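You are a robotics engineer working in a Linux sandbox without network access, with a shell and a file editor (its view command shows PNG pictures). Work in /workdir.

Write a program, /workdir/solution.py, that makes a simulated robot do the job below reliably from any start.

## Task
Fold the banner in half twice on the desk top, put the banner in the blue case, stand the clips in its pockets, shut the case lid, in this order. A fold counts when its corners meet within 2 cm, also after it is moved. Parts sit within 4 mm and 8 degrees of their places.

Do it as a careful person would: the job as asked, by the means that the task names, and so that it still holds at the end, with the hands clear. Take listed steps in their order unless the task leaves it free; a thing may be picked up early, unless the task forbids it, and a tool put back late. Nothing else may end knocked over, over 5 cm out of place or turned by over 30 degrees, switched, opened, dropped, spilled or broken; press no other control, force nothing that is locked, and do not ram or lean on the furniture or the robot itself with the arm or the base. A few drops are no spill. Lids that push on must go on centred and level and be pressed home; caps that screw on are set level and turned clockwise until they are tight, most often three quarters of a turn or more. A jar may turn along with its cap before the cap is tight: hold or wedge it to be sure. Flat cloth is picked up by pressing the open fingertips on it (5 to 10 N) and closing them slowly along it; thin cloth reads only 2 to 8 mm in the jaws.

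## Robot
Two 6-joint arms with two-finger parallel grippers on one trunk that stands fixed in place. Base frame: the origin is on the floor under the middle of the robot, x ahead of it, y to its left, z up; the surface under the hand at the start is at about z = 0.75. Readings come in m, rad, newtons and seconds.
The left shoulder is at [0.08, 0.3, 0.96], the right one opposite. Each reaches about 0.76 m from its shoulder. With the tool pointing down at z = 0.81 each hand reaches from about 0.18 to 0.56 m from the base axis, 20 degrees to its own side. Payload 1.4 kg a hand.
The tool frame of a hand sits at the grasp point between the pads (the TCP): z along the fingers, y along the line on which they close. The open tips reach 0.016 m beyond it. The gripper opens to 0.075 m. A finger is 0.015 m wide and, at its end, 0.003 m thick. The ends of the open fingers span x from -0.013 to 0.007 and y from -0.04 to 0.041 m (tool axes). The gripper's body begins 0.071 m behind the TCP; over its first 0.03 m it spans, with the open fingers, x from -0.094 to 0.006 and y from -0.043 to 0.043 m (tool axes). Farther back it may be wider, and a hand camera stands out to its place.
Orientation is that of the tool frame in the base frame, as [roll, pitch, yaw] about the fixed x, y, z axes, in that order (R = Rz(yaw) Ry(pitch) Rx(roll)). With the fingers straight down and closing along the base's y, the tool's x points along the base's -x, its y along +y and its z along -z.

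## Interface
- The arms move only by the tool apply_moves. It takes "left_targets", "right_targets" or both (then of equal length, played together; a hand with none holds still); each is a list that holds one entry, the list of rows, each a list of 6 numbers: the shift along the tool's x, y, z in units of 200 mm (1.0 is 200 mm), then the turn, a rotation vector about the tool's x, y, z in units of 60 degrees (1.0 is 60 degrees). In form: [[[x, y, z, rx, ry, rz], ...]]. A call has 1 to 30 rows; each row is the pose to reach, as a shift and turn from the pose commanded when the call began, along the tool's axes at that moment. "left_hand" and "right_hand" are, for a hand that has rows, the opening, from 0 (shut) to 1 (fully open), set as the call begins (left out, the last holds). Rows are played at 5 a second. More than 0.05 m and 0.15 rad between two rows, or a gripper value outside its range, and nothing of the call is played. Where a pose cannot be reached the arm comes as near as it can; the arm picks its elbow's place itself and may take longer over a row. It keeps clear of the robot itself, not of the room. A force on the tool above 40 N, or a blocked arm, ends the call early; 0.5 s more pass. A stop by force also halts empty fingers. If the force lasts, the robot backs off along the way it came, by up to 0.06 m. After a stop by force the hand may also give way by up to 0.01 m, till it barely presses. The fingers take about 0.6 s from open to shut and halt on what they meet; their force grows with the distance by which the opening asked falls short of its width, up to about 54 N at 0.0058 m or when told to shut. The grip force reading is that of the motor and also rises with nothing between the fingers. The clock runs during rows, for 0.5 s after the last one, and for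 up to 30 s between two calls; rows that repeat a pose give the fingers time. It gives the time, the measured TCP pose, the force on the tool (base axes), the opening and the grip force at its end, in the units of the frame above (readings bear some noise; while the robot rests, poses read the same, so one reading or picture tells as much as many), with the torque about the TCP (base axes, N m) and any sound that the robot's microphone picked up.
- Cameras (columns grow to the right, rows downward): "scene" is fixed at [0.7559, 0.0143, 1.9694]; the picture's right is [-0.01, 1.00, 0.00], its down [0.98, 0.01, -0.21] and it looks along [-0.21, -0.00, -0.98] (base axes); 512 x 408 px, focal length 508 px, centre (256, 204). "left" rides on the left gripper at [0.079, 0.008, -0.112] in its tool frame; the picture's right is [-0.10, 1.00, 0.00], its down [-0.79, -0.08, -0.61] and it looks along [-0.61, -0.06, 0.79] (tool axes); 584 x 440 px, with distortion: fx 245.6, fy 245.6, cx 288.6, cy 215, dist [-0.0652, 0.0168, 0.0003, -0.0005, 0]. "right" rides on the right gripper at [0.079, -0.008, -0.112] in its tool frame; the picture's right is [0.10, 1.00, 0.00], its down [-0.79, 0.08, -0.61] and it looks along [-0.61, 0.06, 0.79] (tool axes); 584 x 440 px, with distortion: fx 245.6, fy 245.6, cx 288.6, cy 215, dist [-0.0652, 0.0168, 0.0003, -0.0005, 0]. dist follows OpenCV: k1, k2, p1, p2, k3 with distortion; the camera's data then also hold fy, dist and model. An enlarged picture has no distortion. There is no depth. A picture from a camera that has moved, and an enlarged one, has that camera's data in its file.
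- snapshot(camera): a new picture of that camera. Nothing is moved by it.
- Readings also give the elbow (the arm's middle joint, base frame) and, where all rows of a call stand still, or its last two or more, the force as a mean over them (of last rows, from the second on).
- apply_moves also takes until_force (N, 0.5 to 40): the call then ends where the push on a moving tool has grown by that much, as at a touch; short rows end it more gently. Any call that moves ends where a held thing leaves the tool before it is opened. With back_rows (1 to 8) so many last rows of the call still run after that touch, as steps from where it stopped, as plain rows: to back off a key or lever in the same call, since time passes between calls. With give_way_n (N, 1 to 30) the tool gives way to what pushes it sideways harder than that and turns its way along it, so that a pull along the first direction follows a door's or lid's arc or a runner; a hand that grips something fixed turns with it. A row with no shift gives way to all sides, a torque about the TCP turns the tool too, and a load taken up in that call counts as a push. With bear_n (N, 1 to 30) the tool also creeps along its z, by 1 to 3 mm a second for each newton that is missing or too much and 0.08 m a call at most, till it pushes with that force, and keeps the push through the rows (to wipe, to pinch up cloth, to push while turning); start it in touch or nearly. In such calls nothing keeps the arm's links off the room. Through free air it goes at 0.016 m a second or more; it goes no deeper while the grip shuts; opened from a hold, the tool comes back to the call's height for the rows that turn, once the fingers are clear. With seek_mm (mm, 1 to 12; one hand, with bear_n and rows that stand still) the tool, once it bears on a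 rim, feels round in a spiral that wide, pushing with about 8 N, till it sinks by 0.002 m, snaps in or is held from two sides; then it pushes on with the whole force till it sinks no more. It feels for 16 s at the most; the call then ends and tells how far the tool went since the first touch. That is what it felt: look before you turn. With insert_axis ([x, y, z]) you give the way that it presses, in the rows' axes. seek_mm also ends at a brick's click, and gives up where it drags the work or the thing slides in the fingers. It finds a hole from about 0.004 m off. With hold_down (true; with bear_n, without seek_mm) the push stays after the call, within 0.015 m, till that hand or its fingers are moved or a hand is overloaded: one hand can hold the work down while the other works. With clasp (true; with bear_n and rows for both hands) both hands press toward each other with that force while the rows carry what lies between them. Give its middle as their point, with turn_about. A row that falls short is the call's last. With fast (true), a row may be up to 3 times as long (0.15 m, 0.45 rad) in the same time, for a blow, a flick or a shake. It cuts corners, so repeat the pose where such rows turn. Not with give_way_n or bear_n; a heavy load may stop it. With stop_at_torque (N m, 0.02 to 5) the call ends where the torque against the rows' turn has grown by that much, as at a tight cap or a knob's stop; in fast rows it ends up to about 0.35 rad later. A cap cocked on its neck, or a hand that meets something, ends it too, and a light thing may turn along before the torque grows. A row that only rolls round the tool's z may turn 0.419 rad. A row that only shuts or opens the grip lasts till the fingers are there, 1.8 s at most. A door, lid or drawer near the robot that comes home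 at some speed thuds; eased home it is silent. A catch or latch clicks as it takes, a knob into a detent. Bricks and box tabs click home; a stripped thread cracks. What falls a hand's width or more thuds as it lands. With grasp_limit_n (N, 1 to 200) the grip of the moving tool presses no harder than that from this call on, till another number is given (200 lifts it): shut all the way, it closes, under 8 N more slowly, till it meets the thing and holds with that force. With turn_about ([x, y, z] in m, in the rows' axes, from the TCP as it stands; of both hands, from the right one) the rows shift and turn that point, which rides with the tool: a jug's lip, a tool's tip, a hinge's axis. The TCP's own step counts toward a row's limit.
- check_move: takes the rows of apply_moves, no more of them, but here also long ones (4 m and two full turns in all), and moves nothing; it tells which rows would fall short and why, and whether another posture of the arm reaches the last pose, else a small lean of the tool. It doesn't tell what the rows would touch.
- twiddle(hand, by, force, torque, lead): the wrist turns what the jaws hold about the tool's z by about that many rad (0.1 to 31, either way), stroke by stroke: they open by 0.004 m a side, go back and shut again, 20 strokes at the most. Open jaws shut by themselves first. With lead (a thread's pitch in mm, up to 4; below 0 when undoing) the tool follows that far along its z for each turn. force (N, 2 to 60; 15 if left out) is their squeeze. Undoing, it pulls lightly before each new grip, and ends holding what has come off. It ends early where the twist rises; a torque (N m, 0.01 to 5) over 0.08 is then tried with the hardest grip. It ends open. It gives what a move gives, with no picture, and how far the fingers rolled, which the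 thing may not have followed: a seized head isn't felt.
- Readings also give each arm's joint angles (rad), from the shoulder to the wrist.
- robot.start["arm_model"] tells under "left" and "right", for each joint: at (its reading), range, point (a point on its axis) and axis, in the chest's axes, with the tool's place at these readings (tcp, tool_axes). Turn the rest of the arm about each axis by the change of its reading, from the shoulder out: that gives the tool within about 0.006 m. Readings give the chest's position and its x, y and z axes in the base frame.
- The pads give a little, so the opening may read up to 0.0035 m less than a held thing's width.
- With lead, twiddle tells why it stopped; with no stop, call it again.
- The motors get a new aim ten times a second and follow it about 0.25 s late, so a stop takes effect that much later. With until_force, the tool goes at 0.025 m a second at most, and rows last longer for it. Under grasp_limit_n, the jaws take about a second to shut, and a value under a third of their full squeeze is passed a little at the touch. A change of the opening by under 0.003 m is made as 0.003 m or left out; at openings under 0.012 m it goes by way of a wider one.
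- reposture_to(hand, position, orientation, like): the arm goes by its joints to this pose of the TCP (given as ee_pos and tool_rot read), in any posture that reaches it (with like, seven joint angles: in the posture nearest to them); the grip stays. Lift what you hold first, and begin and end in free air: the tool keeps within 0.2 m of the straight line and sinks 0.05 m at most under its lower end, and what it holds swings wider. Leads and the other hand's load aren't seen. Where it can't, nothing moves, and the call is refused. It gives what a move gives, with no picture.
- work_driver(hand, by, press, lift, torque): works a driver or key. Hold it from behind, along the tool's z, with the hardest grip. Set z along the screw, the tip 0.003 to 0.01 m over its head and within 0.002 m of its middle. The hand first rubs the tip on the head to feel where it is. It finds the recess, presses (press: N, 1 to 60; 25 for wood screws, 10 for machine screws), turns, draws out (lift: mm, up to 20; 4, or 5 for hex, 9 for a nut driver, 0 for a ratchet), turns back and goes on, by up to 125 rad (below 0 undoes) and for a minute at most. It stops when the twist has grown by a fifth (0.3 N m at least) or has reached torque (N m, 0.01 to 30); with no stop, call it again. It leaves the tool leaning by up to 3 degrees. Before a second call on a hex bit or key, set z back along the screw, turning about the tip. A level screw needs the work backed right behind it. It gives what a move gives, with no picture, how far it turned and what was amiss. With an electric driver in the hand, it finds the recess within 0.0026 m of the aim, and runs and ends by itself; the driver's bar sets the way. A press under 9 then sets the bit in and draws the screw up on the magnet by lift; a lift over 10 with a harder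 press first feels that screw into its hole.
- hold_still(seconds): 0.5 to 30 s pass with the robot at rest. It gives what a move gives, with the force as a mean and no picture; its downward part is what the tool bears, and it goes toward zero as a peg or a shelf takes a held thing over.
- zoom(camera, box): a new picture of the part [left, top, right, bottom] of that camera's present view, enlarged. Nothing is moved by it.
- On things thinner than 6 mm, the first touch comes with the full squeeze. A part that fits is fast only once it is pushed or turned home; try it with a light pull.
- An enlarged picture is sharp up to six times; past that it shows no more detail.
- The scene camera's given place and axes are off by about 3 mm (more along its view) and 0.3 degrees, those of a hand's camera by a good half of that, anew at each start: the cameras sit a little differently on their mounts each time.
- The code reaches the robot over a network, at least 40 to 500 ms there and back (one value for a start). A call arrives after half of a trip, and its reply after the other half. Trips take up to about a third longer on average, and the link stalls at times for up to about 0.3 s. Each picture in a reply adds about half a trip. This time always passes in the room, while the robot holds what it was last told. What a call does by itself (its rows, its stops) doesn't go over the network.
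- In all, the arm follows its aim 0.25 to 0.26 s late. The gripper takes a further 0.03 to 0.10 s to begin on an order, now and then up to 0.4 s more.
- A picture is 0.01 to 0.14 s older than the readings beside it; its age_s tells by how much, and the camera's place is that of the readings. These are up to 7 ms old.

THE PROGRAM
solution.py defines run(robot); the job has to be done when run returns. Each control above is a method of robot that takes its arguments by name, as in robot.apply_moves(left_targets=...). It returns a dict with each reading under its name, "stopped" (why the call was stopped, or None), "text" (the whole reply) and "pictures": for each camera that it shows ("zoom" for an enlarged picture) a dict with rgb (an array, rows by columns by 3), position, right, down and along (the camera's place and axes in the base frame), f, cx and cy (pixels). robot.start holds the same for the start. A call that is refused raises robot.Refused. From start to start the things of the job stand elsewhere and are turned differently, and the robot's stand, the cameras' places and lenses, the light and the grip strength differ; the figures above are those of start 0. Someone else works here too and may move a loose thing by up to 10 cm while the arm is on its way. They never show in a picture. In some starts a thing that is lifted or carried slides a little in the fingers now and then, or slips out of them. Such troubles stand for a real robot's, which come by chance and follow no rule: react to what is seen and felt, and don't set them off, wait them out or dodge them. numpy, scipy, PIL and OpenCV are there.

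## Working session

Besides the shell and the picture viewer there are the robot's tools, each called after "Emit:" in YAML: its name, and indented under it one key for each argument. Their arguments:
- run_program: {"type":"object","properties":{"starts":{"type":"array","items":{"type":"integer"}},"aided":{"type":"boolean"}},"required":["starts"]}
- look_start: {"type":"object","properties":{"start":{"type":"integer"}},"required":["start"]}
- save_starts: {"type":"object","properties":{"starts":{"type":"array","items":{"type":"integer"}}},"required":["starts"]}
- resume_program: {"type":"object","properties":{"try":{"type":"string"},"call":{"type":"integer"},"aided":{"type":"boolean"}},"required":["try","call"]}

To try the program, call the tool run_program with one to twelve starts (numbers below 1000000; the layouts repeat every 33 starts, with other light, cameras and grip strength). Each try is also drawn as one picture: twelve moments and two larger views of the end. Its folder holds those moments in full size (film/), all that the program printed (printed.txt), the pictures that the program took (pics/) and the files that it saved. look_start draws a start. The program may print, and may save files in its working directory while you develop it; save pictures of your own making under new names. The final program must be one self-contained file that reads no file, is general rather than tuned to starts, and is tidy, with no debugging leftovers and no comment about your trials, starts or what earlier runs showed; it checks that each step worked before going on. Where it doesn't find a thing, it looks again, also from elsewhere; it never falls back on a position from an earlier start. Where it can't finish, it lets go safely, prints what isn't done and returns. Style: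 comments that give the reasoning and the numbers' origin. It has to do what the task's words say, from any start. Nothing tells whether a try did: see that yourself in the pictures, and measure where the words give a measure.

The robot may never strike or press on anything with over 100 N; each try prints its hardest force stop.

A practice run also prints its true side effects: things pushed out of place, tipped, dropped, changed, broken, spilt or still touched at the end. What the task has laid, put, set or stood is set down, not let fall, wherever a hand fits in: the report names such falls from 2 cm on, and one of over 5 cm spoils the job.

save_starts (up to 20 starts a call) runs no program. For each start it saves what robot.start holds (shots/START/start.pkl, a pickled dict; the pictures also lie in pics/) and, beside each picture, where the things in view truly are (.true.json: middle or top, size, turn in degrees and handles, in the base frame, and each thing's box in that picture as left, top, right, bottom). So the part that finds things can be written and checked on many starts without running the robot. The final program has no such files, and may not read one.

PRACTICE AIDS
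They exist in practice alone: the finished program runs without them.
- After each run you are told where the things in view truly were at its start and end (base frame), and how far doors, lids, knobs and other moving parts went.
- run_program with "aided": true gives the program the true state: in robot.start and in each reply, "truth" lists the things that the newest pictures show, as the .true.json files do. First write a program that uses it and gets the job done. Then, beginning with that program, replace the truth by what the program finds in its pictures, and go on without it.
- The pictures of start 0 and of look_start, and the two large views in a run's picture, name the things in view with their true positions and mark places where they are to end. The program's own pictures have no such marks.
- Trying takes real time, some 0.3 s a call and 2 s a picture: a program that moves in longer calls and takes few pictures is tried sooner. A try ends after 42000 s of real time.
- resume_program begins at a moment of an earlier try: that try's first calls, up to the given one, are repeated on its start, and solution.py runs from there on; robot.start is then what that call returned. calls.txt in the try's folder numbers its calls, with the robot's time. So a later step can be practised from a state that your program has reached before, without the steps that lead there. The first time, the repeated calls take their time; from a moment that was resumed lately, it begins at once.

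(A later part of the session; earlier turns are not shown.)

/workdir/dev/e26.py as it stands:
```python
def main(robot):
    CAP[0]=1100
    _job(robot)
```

```bash
cd /workdir; wc -l src/*.py dev/dbg.py dev/e26.py; cat src/50_cloth.py
```

```text
   411 src/10_motion.py
   109 src/20_pictures.py
   132 src/25_fitting.py
    72 src/27_models.py
   172 src/30_bannerview.py
    89 src/35_clipview.py
   170 src/40_eyes.py
   122 src/45_calibration.py
    98 src/48_crew.py
   307 src/50_cloth.py
   261 src/55_spread.py
   269 src/60_fold.py
    97 src/65_stow.py
   267 src/70_clips.py
   106 src/80_lid.py
    31 src/90_run.py
   261 dev/dbg.py
     3 dev/e26.py
  2977 total
# ---------------------------------------------------------------------------------------------
# Handling cloth
# ---------------------------------------------------------------------------------------------

PINCH_DEPTH = 0.02  # the arm gives about 0.4 N for each millimetre, so this presses with some 8 N
LAYER = 0.002  # the height of the cloth as it lies
PINCHED = 0.0011  # shut on nothing the jaws read up to 1 mm, mostly 0; a layer adds about 0.8 mm
SWING = 0.115  # of a shake: about the longest row that the arm takes
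HANG_BACK = 0.065  # the banner hangs this far before the place to which its lower edge is drawn
# Kinds of pinch: the angle from a tip's inward direction at which the fingers best close, how far off that they may be,
# and what a radian off costs. Closing along an edge raises a pleat, which runs in from that edge as a fold does.
ROUGH = (0.0, 1.4, 1.0)
SPIKE = (np.pi / 2, 1.6, 1.5)
PLEAT = (np.pi / 2, 0.25, 5.0)
MIDDLE = (np.pi / 2, 0.1, 0.0)
PLEAT_INSET = 0.016  # the fingers' middle keeps this far inside an edge along which they close
# Openings: a small pinch takes no other layer of a heap along, a larger one more surely raises a loop from flat cloth.
ON_HEAP, ON_TIP, ON_FLAT = 0.04, 0.048, 0.06


class Pinch:
    """A way for a hand to pinch the cloth at a tip of its outline.

    One fingertip stands on the cloth, the other on the desk just outside it. The hand follows inward as they close,
    so the first stays where it is and the second pushes all layers up between them.
    Closing across a tip, the hand stays where it is.
    """

    def __init__(self, hand, tip, yaw, tilt, opening):
        self.hand, self.tip, self.yaw, self.tilt, self.opening = hand, tip, yaw, tilt, opening
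        closing = across(heading(yaw))
        self.closing = closing if closing @ tip.inward >= 0 else -closing
        straight = self.closing @ tip.inward
        self.scoop = min(1.0, np.sqrt(2) * straight) if straight > 0.25 else 0.0
        aside = min(PLEAT_INSET / np.sin(tip.angle / 2), 0.024) * (tip.inward - straight * self.closing)
        # The outer finger starts 7 mm outside the edge that it pushes.
        self.inset = self.scoop * (opening / 2 - 0.007) * self.closing + aside
        self.sweep = self.scoop * opening / 2 * self.closing
        self.cost, self.shift, self.depth = 0.0, np.zeros(2), 0.0
        self.slip, self.floor = np.zeros(2), 0.0  # where the fingertips read while they press

    @property
    def anchor(self):
        """The place on the cloth that the fingertips hold."""
        return self.tip.place + self.inset + self.sweep + self.slip

    def keep_behind(self, edge):
        """Move in so that no finger goes over the desk's edge, where it would catch. Returns by how much."""
        short = max(0.0, edge + 0.015 + abs(self.closing[0]) * self.opening / 2 - self.tip.place[0] - self.inset[0])
        self.inset = self.inset + [short, 0]
        return short

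    def pose(self, rise, shift=(0, 0), shut=0.0):
        """The pose with the fingertips this far above the desk, once the fingers have shut by that share."""
        # The inner fingertip stands higher by a layer, so that the outer one stays on the desk.
        lean = self.scoop * LAYER / max(self.opening * (1 - shut), 0.02)
        axes = turn(np.append(-across(self.closing), 0) * lean) @ tool(self.yaw, self.tilt)
        return at(self.tip.place + self.inset + shift + shut * self.sweep, rise) - TIP * axes[:, 2], axes


class Grasp:
    """Both hands holding the banner: their axes in a lane along x, how far left of its middle each is, the cloth's drop."""

    def __init__(self, axes, lefts, drop):
        self.axes, self.lefts, self.drop = axes, lefts, drop

    @classmethod
    def of(cls, pinches, drop):
        """The grasp that keeps these pinches as they are to the cloth."""
        end = Lane.behind([p.tip for p in pinches])
        return cls({p.hand: tool(p.yaw - end.slant, p.tilt) for p in pinches},
                   {p.hand: (p.anchor - end.origin) @ end.left - 0.001 * SIDE[p.hand] for p in pinches}, drop)

    @property
    def span(self):
        return self.lefts["left"] - self.lefts["right"]

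    def spanning(self, span):
        return Grasp(self.axes, {hand: left + SIDE[hand] * (span - self.span) / 2 for hand, left in self.lefts.items()}, self.drop)

    def turned(self, slant, lean):
        return {hand: yawed(slant) @ turn([0, lean, 0]) @ axes for hand, axes in self.axes.items()}

    def poses(self, lane, ahead, height, lean=0.0):
        """The hands' poses at a station: this far along a lane and above the desk, the wrists leaning ahead by so much."""
        return both_at({hand: at(lane.point(ahead, left), height) for hand, left in self.lefts.items()}, self.turned(lane.slant, lean))


class ClothPlanner(Crew):
    """Chooses pinches and lanes that the arms can manage. Costs count roughly in radians of awkwardness."""

    def pinch_choices(self, hand, tip, opening, kind=None):
        """The pinches that the arm can make at a tip, best first. A narrow tip is simply taken between the fingers."""
        best, leeway, price = kind or (ROUGH if tip.angle > np.radians(50) else SPIKE)
        out, choices = outward(hand, tip.place), []
        askews = [askew for askew in np.arange(-7, 9) * np.pi / 16 if abs(abs(askew) - best) < leeway]
        for askew, side in product(askews, (-1, 1)):
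            yaw, off = out + wrap(bearing(tip.inward) + askew + side * np.pi / 2 - out), abs(askew) - best
            for tilt in (0, 0.15, 0.3, 0.45, 0.6, 0.75, -0.2, -0.4) if abs(yaw - out) < JOINT_HIGH[5] else ():
                pinch = Pinch(hand, tip, yaw, tilt, opening)
                pinch.cost = price * abs(off) + 0.2 * abs(yaw - out) + 2 * abs(tilt) + 40 * pinch.keep_behind(self.edge)
                if self.can_make(pinch):
                    choices.append(pinch)
        return sorted(choices, key=lambda pinch: pinch.cost)

    def can_make(self, pinch):
        hand, down = pinch.hand, pinch.pose(0)
        return (all(joint_room(hand, *pose) > 0.08 for pose in (pinch.pose(-0.015, shut=1), pinch.pose(0.04), down))
                and off_trunk(hand, pinch.pose(-PINCH_DEPTH)) > TRUNK_ROOM - 0.005 and self.case.clearance(hand, down) > 0.01
                and off_desk(hand, down) > 0.008
                and min(self.case.clearance(hand, pose, walls=False) for pose in (down, pinch.pose(0.1))) > 0.03)

    def pairs(self, tips, *how):
        """The two hands' pinches at these tips that leave room between the arms, best first, one for each pair of yaws."""
        choices, yaws = [self.pinch_choices(hand, tip, *how) for hand, tip in zip(HANDS, tips)], set()
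        for pair in sorted(product(*choices), key=pinching_cost)[:1500]:
            if (pair[0].yaw, pair[1].yaw) not in yaws and all(
                    between_arms({p.hand: p.pose(rise, shut=shut) for p in pair}) > ARM_ROOM for rise, shut in ((0, 1), (0.05, 0))):
                yaws.add((pair[0].yaw, pair[1].yaw))
                yield pair

    def best_pair(self, ends, *how):
        """The best pinches at any of these pairs of tips, or None."""
        return min((pair for tips in ends for pair in islice(self.pairs(tips, *how), 1)), key=pinching_cost, default=None)

    def lanes(self, widths, depth, slants, backs=(0.06,)):
        """Lanes between the case and the row of clips for a cloth with this near and far width and this depth.

        It stays behind the desk's edge by one of backs, and as far from the robot's beam, which the hands' cameras would meet.
        """
        beside, lanes = self.case.place[1] + CASE_HALF, []
        for slant, back in product(slants, backs):
            spots = np.array([Lane([0, 0], slant).point(ahead, side * width / 2) for ahead, width in zip((0, depth), widths) for side in (1, -1)])
            for apart in np.arange(0.025, max(0.59 - np.ptp(spots[:, 1]), 0.05), 0.03):
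                origin = [max(self.edge, 0.23) + back, beside + apart] - spots.min(0)
                lanes.append(Lane(origin, slant, 12 * max(0.0, 0.08 - apart) + 0.2 * abs(slant)))
        return sorted(lanes, key=lambda lane: lane.cost)

    def strain(self, grasp, lane, ahead, height, lean=0.0):
        """What a station costs: much where room is lacking, and a little where the hands have to leave the grasp's axes."""
        poses = grasp.poses(lane, ahead, height, lean)
        lacks, bent = [ARM_ROOM - between_arms(poses)], 0.0
        for hand, axes in grasp.turned(lane.slant, lean).items():
            pose = poses[hand]
            lacks += [TRUNK_ROOM - off_trunk(hand, pose), 0.012 - off_desk(hand, pose), 0.1 * (0.05 - joint_room(hand, *pose)),
                      0.03 - self.case.clearance(hand, pose, walls=False), 0.015 - self.case.clearance(hand, pose)]
            bent += norm(turn_between(pose[1], axes))
        return 200 * np.maximum(lacks, 0).sum() + bent * (1.5 if height < 0.03 else 0.2)

    def best_lane(self, grasp, lanes, stations, onward, least=np.inf):
        """The cheapest lane, or None if none costs under least, and its cost.

        For a lane, stations gives those on the way to it, and onward the cost of the next step there.
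        """
        best = None
        for lane in lanes:
            cost = lane.cost
            for station in stations(lane):
                cost += self.strain(grasp, *station) if cost < least else 0
            cost += onward(lane) if cost < least else 0
            if cost < least:
                best, least = lane, cost
        return best, least


def pinching_cost(pinches):
    return sum(pinch.cost for pinch in pinches) if pinches else 10.0


class ClothHands(ClothPlanner):
    """The moves that spreading, folding and stowing have in common."""

    def holds(self, hand, least=0.0004):
        """Whether the jaws are shut on cloth; a pinch may have crept down to its last layer."""
        return least < self.arms.gap(hand) < 0.025

    def look(self):
        self.park()
        views = map(self.eyes.banner, chain([None], self.other_views()))
        view = next((view for view in views if view.found), None)
        if view is None:
            raise Trouble("the banner is not to be seen on the desk")
        dbg_view(view, self)
        return view

    def hover(self, pinches):
        """Bring the opened fingers over the places of these pinches. Returns whether they got there."""
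        return not self.travel({p.hand: p.pose(0.04) for p in pinches}, {p.hand: p.opening for p in pinches}, 0.12, wait=1)

    def pinch(self, pinches, flat=False):
        """Make these pinches; one that comes up empty is made once more, larger. Returns whether all hold."""
        arms = self.arms
        if not self.hover(pinches):
            return False
        stopped = self.press_and_close(pinches)
        empty = [p for p in pinches if not self.holds(p.hand, PINCHED)]
        for p in () if stopped else empty:
            vars(p).update(vars(Pinch(p.hand, p.tip, p.yaw, p.tilt, min(p.opening + 0.015, FULL_GAP))))
            p.inset = p.inset + (0 if flat else 0.012) * p.tip.inward
            p.keep_behind(self.edge)
        if empty:
            arms.grip({p.hand: p.opening for p in empty})
            arms.follow({p.hand: [p.pose(0.04)] for p in empty}, 0.1, wait=1)
            self.press_and_close(empty)
        return all(self.holds(p.hand, PINCHED) for p in empty)

    def press(self, pinches):
        """Press the fingertips down from just above. Returns why it was stopped, if it was."""
        arms = self.arms
        stopped = arms.follow({p.hand: [p.pose(0.014)] for p in pinches}, 0.1, wait=1)
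        for p in pinches:
            # Going on the same way, the joints keep the same lag, so what is off here can be taken out on the way down.
            lag = p.pose(0.014)[0] - arms.pose(p.hand)[0]
            p.shift, p.depth = lag[:2], PINCH_DEPTH - min(lag[2], 0)
        # Any faster, the touch itself can read as 40 N.
        return stopped or arms.follow({p.hand: [p.pose(-p.depth, p.shift)] for p in pinches}, 0.04)

    def _slide_fingers(self, pinches):
        """Shut the pressing fingers in steps. Returns why it was stopped, if it was."""
        for share in (1 / 3, 2 / 3, 1):
            stopped = self.arms.play({p.hand: [p.pose(-p.depth, p.shift, share)] for p in pinches},
                                     {p.hand: p.opening * (1 - share) for p in pinches}, grasp_limit_n=30)
            # Cloth that shifts between the fingers is reported as lost; whether it is shows in the end.
            if stopped and "left the tool" not in stopped:
                return stopped
        return None

    def press_and_close(self, pinches):
        """From just above: press, shut the fingers and lift a little. Returns why it was stopped, if it was."""
        arms, stopped = self.arms, self.press(pinches)
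        if stopped:
            return stopped
        for p in pinches:
            off = arms.pose(p.hand)[0] - p.pose(0)[0]
            p.slip, p.floor = off[:2], off[2]
        dbg_pinch(self, pinches, 'press')
        stopped = self._slide_fingers(pinches)
        dbg_pinch(self, pinches, 'shut')
        arms.follow({p.hand: [p.pose(0.025, shut=1)] for p in pinches}, 0.12, {p.hand: 0 for p in pinches}, wait=1,
                    despite=FALSE_ALARMS + ("left the tool",))
        dbg_pinch(self, pinches, 'up')
        return stopped

    def release(self, ways, opening=0.06):
        """Open the fingers, each hand going its way meanwhile so that the pinched loop can unroll there, and lift them."""
        arms, starts = self.arms, dict(self.arms.aim)
        for share in (0.5, 1):
            # Where the closing line slopes, the hand rises by what the lower finger would sink.
            shifts = {hand: share * opening / 2 * np.append(way, abs(starts[hand][1][2, 1])) for hand, way in ways.items()}
            arms.play({hand: [within_reach(hand, (starts[hand][0] + shift, starts[hand][1]), ELBOW_BENT)] for hand, shift in shifts.items()},
                      dict.fromkeys(ways, share * opening), despite=FALSE_ALARMS + ("left the tool",))
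        arms.follow({hand: [within_reach(hand, raised(arms.aim[hand], 0.05), ELBOW_BENT)] for hand in ways}, 0.1)

    def let_go(self):
        """Set down what the hands hold, in the middle of the free desk if it hangs from them, and draw them back."""
        arms = self.arms
        holding = [hand for hand in HANDS if self.holds(hand)]
        if any(fingertips(arms.pose(hand))[2] > DESK_Z + 0.045 for hand in holding):
            self.park([hand for hand in HANDS if hand not in holding])
            lane = Lane([max(self.edge + 0.1, 0.32), self.case.place[1] + 0.38], 0.0)
            height = max(arms.aim[hand][0][2] for hand in holding) - DESK_Z
            grasp = Grasp(dict.fromkeys(HANDS, POINTING_DOWN), {hand: 0.11 * SIDE[hand] for hand in HANDS}, height)
            path = [grasp.poses(lane, 0.12 * (1 - share), share * height + 0.015) for share in (0.8, 0.4, 0)]
            arms.follow({hand: [poses[hand] for poses in path] for hand in holding}, 0.2)
        shut = [hand for hand in HANDS if arms.gap(hand) < 0.025 and stride(arms.aim[hand], PARKED[hand]) > 0.01]
        if shut:
            arms.grip(dict.fromkeys(shut, 0.04))
        self.park()

    def carry(self, stations, speed=0.2, **options):
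        """Both hands through a list of pairs of poses. Returns whether both still hold."""
        stopped = self.arms.follow({hand: [station[hand] for station in stations] for hand in HANDS}, speed, **options)
        return not stopped and all(map(self.holds, HANDS))

    def span(self):
        return norm(fingertips(self.arms.pose("left")) - fingertips(self.arms.pose("right")))

    def hands_lane(self):
        """The lane that starts midway between the hands, square to the line through them."""
        left, right = (fingertips(self.arms.aim[hand])[:2] for hand in HANDS)
        return Lane((left + right) / 2, wrap(bearing(left - right) - np.pi / 2))

    def hang(self, grasp, lane, ahead, height, speed=0.25):
        """Lift what both hands hold off the desk to a station, turning the pair as they go. Returns whether they hold."""
        starts = [fingertips(self.arms.aim[hand]) for hand in HANDS]
        middle, slant = (starts[0] + starts[1]) / 2, self.hands_lane().slant
        goal = at(lane.point(ahead, np.mean(list(grasp.lefts.values()))), height)
        spans = [norm((starts[0] - starts[1])[:2]), grasp.span]
        before = {hand: yawed(-slant) @ self.arms.aim[hand][1] for hand in HANDS}
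        stations = []
        for share in np.linspace(0, 1, 7)[1:]:
            # The pair turns before it is high, where the forearms would be in each other's way.
            turned = min(1.0, 1.5 * share)
            way = Lane((middle + (goal - middle) * share)[:2], slant + (lane.slant - slant) * turned)
            axes = {hand: turn(turn_between(before[hand], grasp.axes[hand]) * turned) @ before[hand] for hand in HANDS}
            lefts = {hand: SIDE[hand] * np.interp(share, [0, 1], spans) / 2 for hand in HANDS}
            stations.append(Grasp(axes, lefts, 0).poses(way, 0, middle[2] - DESK_Z + (goal[2] - middle[2]) * share**0.8))
        return self.carry(stations, speed)

    def shake(self, swings):
        """Rows to and fro are near the second sway of the hanging cloth: it whips, and layers that cling fall open."""
        rows = {hand: [within_reach(hand, (self.arms.aim[hand][0] + swing * share, self.arms.aim[hand][1]))
                       for share in (1, 0) * 5] for hand, swing in swings.items()}
        return not self.arms.play(rows, wait=8) and all(map(self.holds, swings))

    def shake_out(self, lane):
        return self.shake({hand: np.append(SWING * lane.ahead - 0.005 * SIDE[hand] * lane.left, -0.02) for hand in HANDS})
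```

```bash
cd /workdir; cat src/60_fold.py
```

```text
# ---------------------------------------------------------------------------------------------
# Folding
# ---------------------------------------------------------------------------------------------

OVERDRAW = 0.03  # the folded banner is drawn on by this much while it is laid down, which pulls it straight
CREASE_IN = 0.009  # the fingers' middle keeps this far inside the crease, so that they take it and not the upper layer alone
RIDGE_RISE = 0.0045  # of the fingertips over the flat cloth, which they must not drag along
RIDGE_INSETS = {"left": 0.012, "right": 0.018}  # of the hands' places from the ridge's ends
# Shut on a ridge, the jaws read 1.7 to 2 mm for its outer layer or the crease, 3 mm for both layers (2 mm if the hand leans),
# and 12 mm if its top is flat.
BOTH_LAYERS, WEDGED = 0.0024, 0.007
SLIDING_GAP = 0.018  # loose round the packet's crease, yet too narrow for it to fall over
LEANS = np.arange(0, 0.76, 0.15)
# Of the 2 cm by which corners may lie apart, so much may show after the first fold and after both.
STRIP_APART, PACKET_APART = 0.01, 0.014


class Astride:
    """A way for a hand to stand astride a ridge of the cloth, this far along the ridge's lane.

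    Two hands on one ridge are so near each other that they have to tilt apart along it and to lean to their own sides.
    """

    def __init__(self, hand, ridge, ahead, opening, tilt, lean):
        self.hand, self.ridge, self.ahead, self.opening, self.tilt, self.lean = hand, ridge, ahead, opening, tilt, lean
        self.axes = yawed(ridge.slant) @ turn([-SIDE[hand] * lean, 0, 0]) @ tool(0, tilt)
        # Where the right hand leans, its higher finger may pass over the inner layer.
        self.cost = (8 if hand == "right" else 1) * lean + 0.4 * abs(tilt)
        self.floor, self.height = 0.0, RIDGE_RISE  # of the flat cloth as this hand feels it, and of the fingertips

    def leaning(self, more):
        return Astride(self.hand, self.ridge, self.ahead, self.opening, self.tilt, self.lean + more)

    def pose(self, height, shut=0.0, back=0.0):
        """The pose with the lowest corner of the fingertips this far above the desk, once they have shut by that share."""
        corner = (1 - shut) * self.opening / 2 * abs(self.axes[2, 1]) + 0.007 * abs(self.axes[2, 0])
        return at(self.ridge.point(self.ahead - back), height + corner) - TIP * self.axes[:, 2], self.axes


class Folder(Spreader):
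    """Each fold: pinch a pleat at both ends of its line and lift it, so that the halves hang down alike, then lay them down.

    The corners are never gripped: they hang free and trail side by side.
    """

    def drawing_up(self, grasp, lane):
        """Stations that let the hanging halves down before the desk's edge, draw them up over it and round into a lane.

        Set down on the desk's top instead, the lower half's edge would often be tucked under.
        """
        drop, inside = grasp.drop, np.sign(lane.slant) * (grasp.span / 2 + PLEAT_INSET)
        pivot = lane.point(-OVERDRAW, inside)
        slants = np.linspace(0, lane.slant, 1 + int(np.ceil(abs(lane.slant) / 0.3)))
        arc = [Lane(pivot - inside * across(heading(slant)), slant) for slant in slants]
        brink = self.edge - arc[0].origin[0]
        # Where the gap before the desk is narrow, the hands lean away from the robot's beam and stay above it.
        lean = 10 * max(0.0, BEAM_X + 0.045 - self.edge + self.overhang)
        over = [(brink - self.overhang, drop + 0.04, lean), (brink - self.overhang, max(drop - 0.04, BEAM_HEIGHT if lean else 0), lean),
                (brink - 0.3 * self.overhang, drop - 0.04, lean), (brink + 0.3 * drop, drop - 0.045)]
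        # The heights follow the curve in which a dragged cloth hangs.
        down = [(0.82 * drop - OVERDRAW / 2, 0.42 * drop), (drop - 0.012, 0.025), (drop, 0.012)]
        return ([(arc[0], *station) for station in over] + [(way, 0.58 * drop, 0.68 * drop) for way in arc]
                + [(lane, *station) for station in down])

    def best_fold_lane(self, grasp, lanes, onward, least=np.inf):
        def hardest(lane):
            stations = self.drawing_up(grasp, lane)
            return stations[-1], stations[-3], stations[-4]

        return self.best_lane(grasp, lanes, hardest, onward, least)

    def lay_folded(self, grasp, lane):
        """Lift the pleat that both hands hold and lay the halves down in the lane. Returns whether they held on."""
        arms, stations = self.arms, self.drawing_up(grasp, lane)
        # Up on the spot at first, so that neither half is rolled over on the desk.
        spot = self.hands_lane()
        if not (self.hang(grasp, Lane(spot.origin, 0.3 * spot.slant), 0, 0.8 * grasp.drop, 0.12)
                and self.hang(grasp, *stations[0][:3]) and self.carry([arms.aim], wait=5)):
            return False
        dbg_halves(self, 'still', stations[0][0])
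        return self.carry([grasp.poses(*station) for station in stations[1:]], 0.1)

    def fold_once(self, sheet):
        """Long side onto long side. Returns the strip if the corners meet, else None."""
        best, least = None, np.inf
        onward = lru_cache(None)(lambda lane: np.mean([pinching_cost(self.ridge_grips(Lane(lane.origin + off, 0.0), SHORT / 2)) for off in (-0.01, 0.01)]))
        lanes = self.lanes((LONG, LONG), SHORT / 2, [0.0], (0.035, 0.06, 0.09, 0.12))
        for pinches in islice(self.pairs(sheet.on_sides(SHORT / 2), ON_FLAT, PLEAT), 8):
            grasp = Grasp.of(pinches, SHORT / 2 - PLEAT_HEIGHT)
            lane, cost = self.best_fold_lane(grasp, lanes, onward, least - pinching_cost(pinches))
            if lane:
                best, least = (pinches, grasp, lane), cost + pinching_cost(pinches)
        log('plan', best and ([(mm(p.tip.place), round(np.degrees(p.yaw)), p.tilt) for p in best[0]], mm(best[2].origin)), round(least, 1))
        if best is None:
            return None
        pinches, grasp, lane = best
        laid = self.pinch(pinches, flat=True) and max(map(self.arms.gap, HANDS)) < WEDGED and self.lay_folded(grasp, lane)
        if laid:
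            dbg_halves(self, 'down', lane)
            self.release(dict.fromkeys(HANDS, lane.ahead), 0.04)
        self.let_go()
        strip = laid and self.measure()
        dbg_fold(self, 1, strip, LONG, SHORT / 2, STRIP_APART)
        return strip if strip and strip.is_neat(LONG, SHORT / 2, STRIP_APART) else None

    def press_corners(self, strip):
        """A corner that was once pinched stays bent up by a centimetre, and by half that after it has been pressed down."""
        # The fingers keep 23 mm inside a square tip; they are to come down 7 mm inside the corner.
        tips = [Tip.square(corner.place - 0.016 * corner.inward, corner.inward) for corner in strip.near]
        presses = self.best_pair([tips], 0.006, PLEAT)
        if presses and self.hover(presses):
            self.press(presses)
            dbg_hover(self, 'left'); dbg_hover(self, 'right')
        self.park()
        dbg_keel(self, 'pressed', strip)

    def unfold(self):
        """If the banner lies as a strip, lay it open again: a pinch from above mostly takes the upper layer alone."""
        strip = self.measure()
        if abs(strip.width - LONG) < 0.07 and np.abs(strip.depths - SHORT / 2).max() < 0.04:
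            pinches = self.best_pair([strip.on_sides(HEM)], ON_FLAT, PLEAT)
            log('UNFOLD', bool(pinches))
            if pinches:
                self.turn_over(pinches)

    def ways_astride(self, hand, ridge, ahead, opening, tilts, leans):
        """Those that the arm can make, best first."""
        def is_possible(pose):
            return (joint_room(hand, *pose) > 0.08 and off_trunk(hand, pose) > TRUNK_ROOM and off_desk(hand, pose) > 0.008
                    and self.case.clearance(hand, pose, walls=False) > 0.03)

        ways = [Astride(hand, ridge, ahead, opening, tilt, lean) for tilt, lean in product(tilts, leans)]
        return sorted((way for way in ways if is_possible(way.pose(RIDGE_RISE, 1)) and is_possible(way.pose(0.035))), key=lambda way: way.cost)

    def ridge_grips(self, strip, depth):
        """The best pleat at the middle of a strip's crease and the two hands' ways to take its ridge; empty if there are none."""
        crease = strip.ends(depth + PLEAT_INSET - CREASE_IN)[0]
        pleats = [p for p in self.pinch_choices("left", crease, ON_FLAT, MIDDLE) if abs(p.yaw) < 1]
        ridge = Lane(strip.origin, strip.slant)
        rights = [(right, arm_spheres("right", right.pose(RIDGE_RISE, 1)))
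                  for right in self.ways_astride("right", ridge, RIDGE_INSETS["right"], ON_FLAT, LEANS, LEANS[:5])]
        lefts = [(left, [arm_spheres("left", left.pose(*stage)) for stage in ((RIDGE_RISE, 1), (0.03, 0), (0.09, 0))])
                 for left in self.ways_astride("left", ridge, depth - RIDGE_INSETS["left"], ON_FLAT, (-0.3, -0.15, 0, 0.15), LEANS)]
        pairs = [[right, left] for (right, holding), (left, coming) in product(rights, lefts)
                 if all(between_spheres(holding, stage) > ARM_ROOM for stage in coming)]
        return pleats[:1] + min(pairs, key=pinching_cost) if pleats and pairs else []

    def raise_ridge(self, pleat, strip):
        """Pinch the pleat: the strip's halves swing in, and push up a ridge of both layers right across.

        Returns the strip as it is then, or None. The ridge mostly stands even if the pleat slips out of the fingers,
        and a second pinch would raise another beside it.
        """
        for _ in range(2):
            if self.hover([pleat]) and not self.press_and_close([pleat]):
                self.arms.go("left", pleat.pose(pleat.floor + 0.008, shut=1), speed=0.05)
                self.release({"left": np.zeros(2)}, 0.04)
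            self.let_go()
            gathered = self.measure()
            # A ridge takes 9 to 25 mm off the strip's length.
            if gathered.width < strip.width - 0.005:
                return gathered
        return None

    def take_ridge(self, astride):
        """Shut the fingers on the ridge just above the flat cloth: pressing, they would slide the upper layer over the lower."""
        arms, hand = self.arms, astride.hand
        if self.travel({hand: astride.pose(0.035)}, {hand: astride.opening}, 0.11, wait=1):
            return False
        arms.settle([hand], 0.003, 2)
        dbg_hover(self, hand); log('   hover', hand[0], mm(arms.pose(hand)[0] - arms.aim[hand][0]))
        # The desk is felt for, as the hand's height is known to no better than a centimetre.
        for height in np.arange(0.014, -0.03, -0.005):
            if arms.go(hand, astride.pose(height), speed=0.1):
                return False
            lag = arms.pose(hand)[0][2] - arms.aim[hand][0][2]
            if lag > 0.007:
                break
        astride.floor, astride.height = height + lag, height + lag + RIDGE_RISE
        return self.shut_on(astride)

    def shut_on(self, astride):
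        """Returns whether the fingers have all the ridge's layers between them."""
        arms, hand = self.arms, astride.hand
        for _ in range(3):
            arms.go(hand, astride.pose(astride.height), gap=astride.opening, speed=0.05)
            arms.settle([hand], 0.0015, 3)
            dbg_hover(self, hand); log('   risen', mm(astride.height), mm(arms.pose(hand)[0] - arms.aim[hand][0]))
            for shut in np.linspace(0, 1, 1 + int(np.ceil(astride.opening / 0.021)))[1:]:
                arms.play({hand: [astride.pose(astride.height, shut)]}, {hand: (1 - shut) * astride.opening}, wait=int(shut == 1),
                          grasp_limit_n=30, despite=("left the tool",))
                if shut < 1:
                    arms.settle([hand], 0.0025, 2)
            dbg_hover(self, hand); log('   shut', mm(arms.pose(hand)[0] - arms.aim[hand][0]), arms.gap(hand))
            if PINCHED < arms.gap(hand) < WEDGED:
                # An outer layer that was taken alone has been drawn off the inner one, so there is no use in trying again.
                return hand == "left" or arms.gap(hand) > BOTH_LAYERS - 0.002 * astride.lean
            dbg_keel(self, 'miss', astride.ridge)
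            # Too high, the fingers miss the ridge; too low, they lift its flanks and wedge its top flat.
            astride.height += 0.004 if arms.gap(hand) > WEDGED else -0.003
        return False

    def crease_grip(self, grasp, lane):
        """The right hand's best way to stand astride the middle of the packet's crease, tilted to pass the lid; or None."""
        crease = Lane(lane.point(grasp.drop, grasp.lefts["right"] - RIDGE_INSETS["right"]), lane.slant + np.pi / 2)
        return next(iter(self.ways_astride("right", crease, SHORT / 4, SLIDING_GAP, LEANS[3:], LEANS[:4])), None)

    def ease_of_stowing(self, grasp, lane):
        """What it costs to take the packet by its crease and to steer it into the case, where it lies in a lane."""
        grip = self.crease_grip(grasp, lane)
        aside = lane.point(grasp.drop)[0] - self.case.place[0] - BAY_X
        return grip.cost + 2 * abs(lane.slant + np.pi / 2) + 5 * abs(aside) if grip else np.inf

    def slide_along(self, grip, lane):
        """Let go of the packet, the right hand staying astride its crease and moving to the middle. Returns whether it got there.

        The crease then still stands upright and can be taken with all its layers. Once it has fallen over, any pinch shifts them.
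        """
        arms = self.arms
        self.release({"left": lane.ahead}, 0.04)
        self.park(["left"])
        start = grip.pose(grip.height, back=grip.ahead - RIDGE_INSETS["right"])
        if arms.go("right", start, speed=0.06) or arms.grip({"right": SLIDING_GAP}, wait=2, despite=("left the tool",)):
            return False
        dbg_hover(self, 'right'); dbg_spread(self, 'opened', lane)
        return not arms.go("right", grip.pose(grip.height), speed=0.04, wait=2)

    def lies_square(self, lane):
        """Whether the packet's trailing end, which the hand leaves in view, is little wider than one layer."""
        low, high = lane.origin - 0.17, lane.origin + 0.17
        view = BannerView(self.eyes.desk(low, high), low, high)
        if not view.found:
            return False
        aheads = view.line @ lane.ahead
        end = view.line[aheads < aheads.min() + 0.08]
        width = min(np.ptp(end @ across(heading(lane.slant + off))) for off in np.arange(-0.2, 0.21, 0.02))
        dbg_view(view, self); dbg_spread(self, 'FOLD2 ' + mm(width), lane)
        return width < SHORT / 2 + PACKET_APART

    def fold_again(self, strip):
        """One end of the strip onto the other. If the corners meet, returns the right hand's stance at the crease, else None.

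        From above, the fingers would catch only the upper layer at the open side. So the pleat is begun at the crease,
        where the layers are one, and stands right across before the hands take it.
        """
        grips = self.ridge_grips(strip, strip.depth)
        if not grips:
            return None
        pleat, right, left = grips
        axes = {"left": tool(np.pi / 2, min(left.tilt, max(right.tilt, 0.45) - 0.75)), "right": tool(np.pi / 2, max(right.tilt, 0.45))}
        grasp = Grasp(axes, dict.fromkeys(HANDS, 0.0), LONG / 2 - PLEAT_HEIGHT).spanning(left.ahead - right.ahead)
        lanes = self.lanes((SHORT / 2, SHORT / 2), LONG / 2, np.arange(-1.5, -0.5, 0.15), (0.04, 0.07, 0.1))
        lane, cost = self.best_fold_lane(grasp, lanes, lambda lane: self.ease_of_stowing(grasp, lane))
        log('plan', pleat.tilt, mm(right.ridge.point(right.ahead)), [(round(k.tilt, 2), round(float(np.arcsin(k.axes[2, 1])), 2)) for k in (left, right)], lane and (mm(lane.origin), round(lane.slant, 2)), round(cost, 1))
        gathered = lane and self.raise_ridge(pleat, strip)
        if not gathered:
            return None
        dbg_keel(self, 'ridge', strip)
        # Where one half has swung in farther than the other, the ridge's open end has moved aside with the corners.
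        right.ridge = Lane(strip.point(0, strip.local(gathered.origin - strip.origin)[1]), strip.slant)
        # The robot may reckon the left elbow nearer to the right wrist than it is, and hold it back.
        if self.take_ridge(right) and any(map(self.take_ridge, (left, left.leaning(0.2)))) and self.lay_folded(grasp, lane):
            dbg_halves(self, 'down', lane)
            grip = self.crease_grip(grasp, lane)
            grip.height = right.floor + RIDGE_RISE + LAYER / 2
            if self.slide_along(grip, lane) and self.lies_square(lane):
                return grip
        self.let_go()
        return None
```

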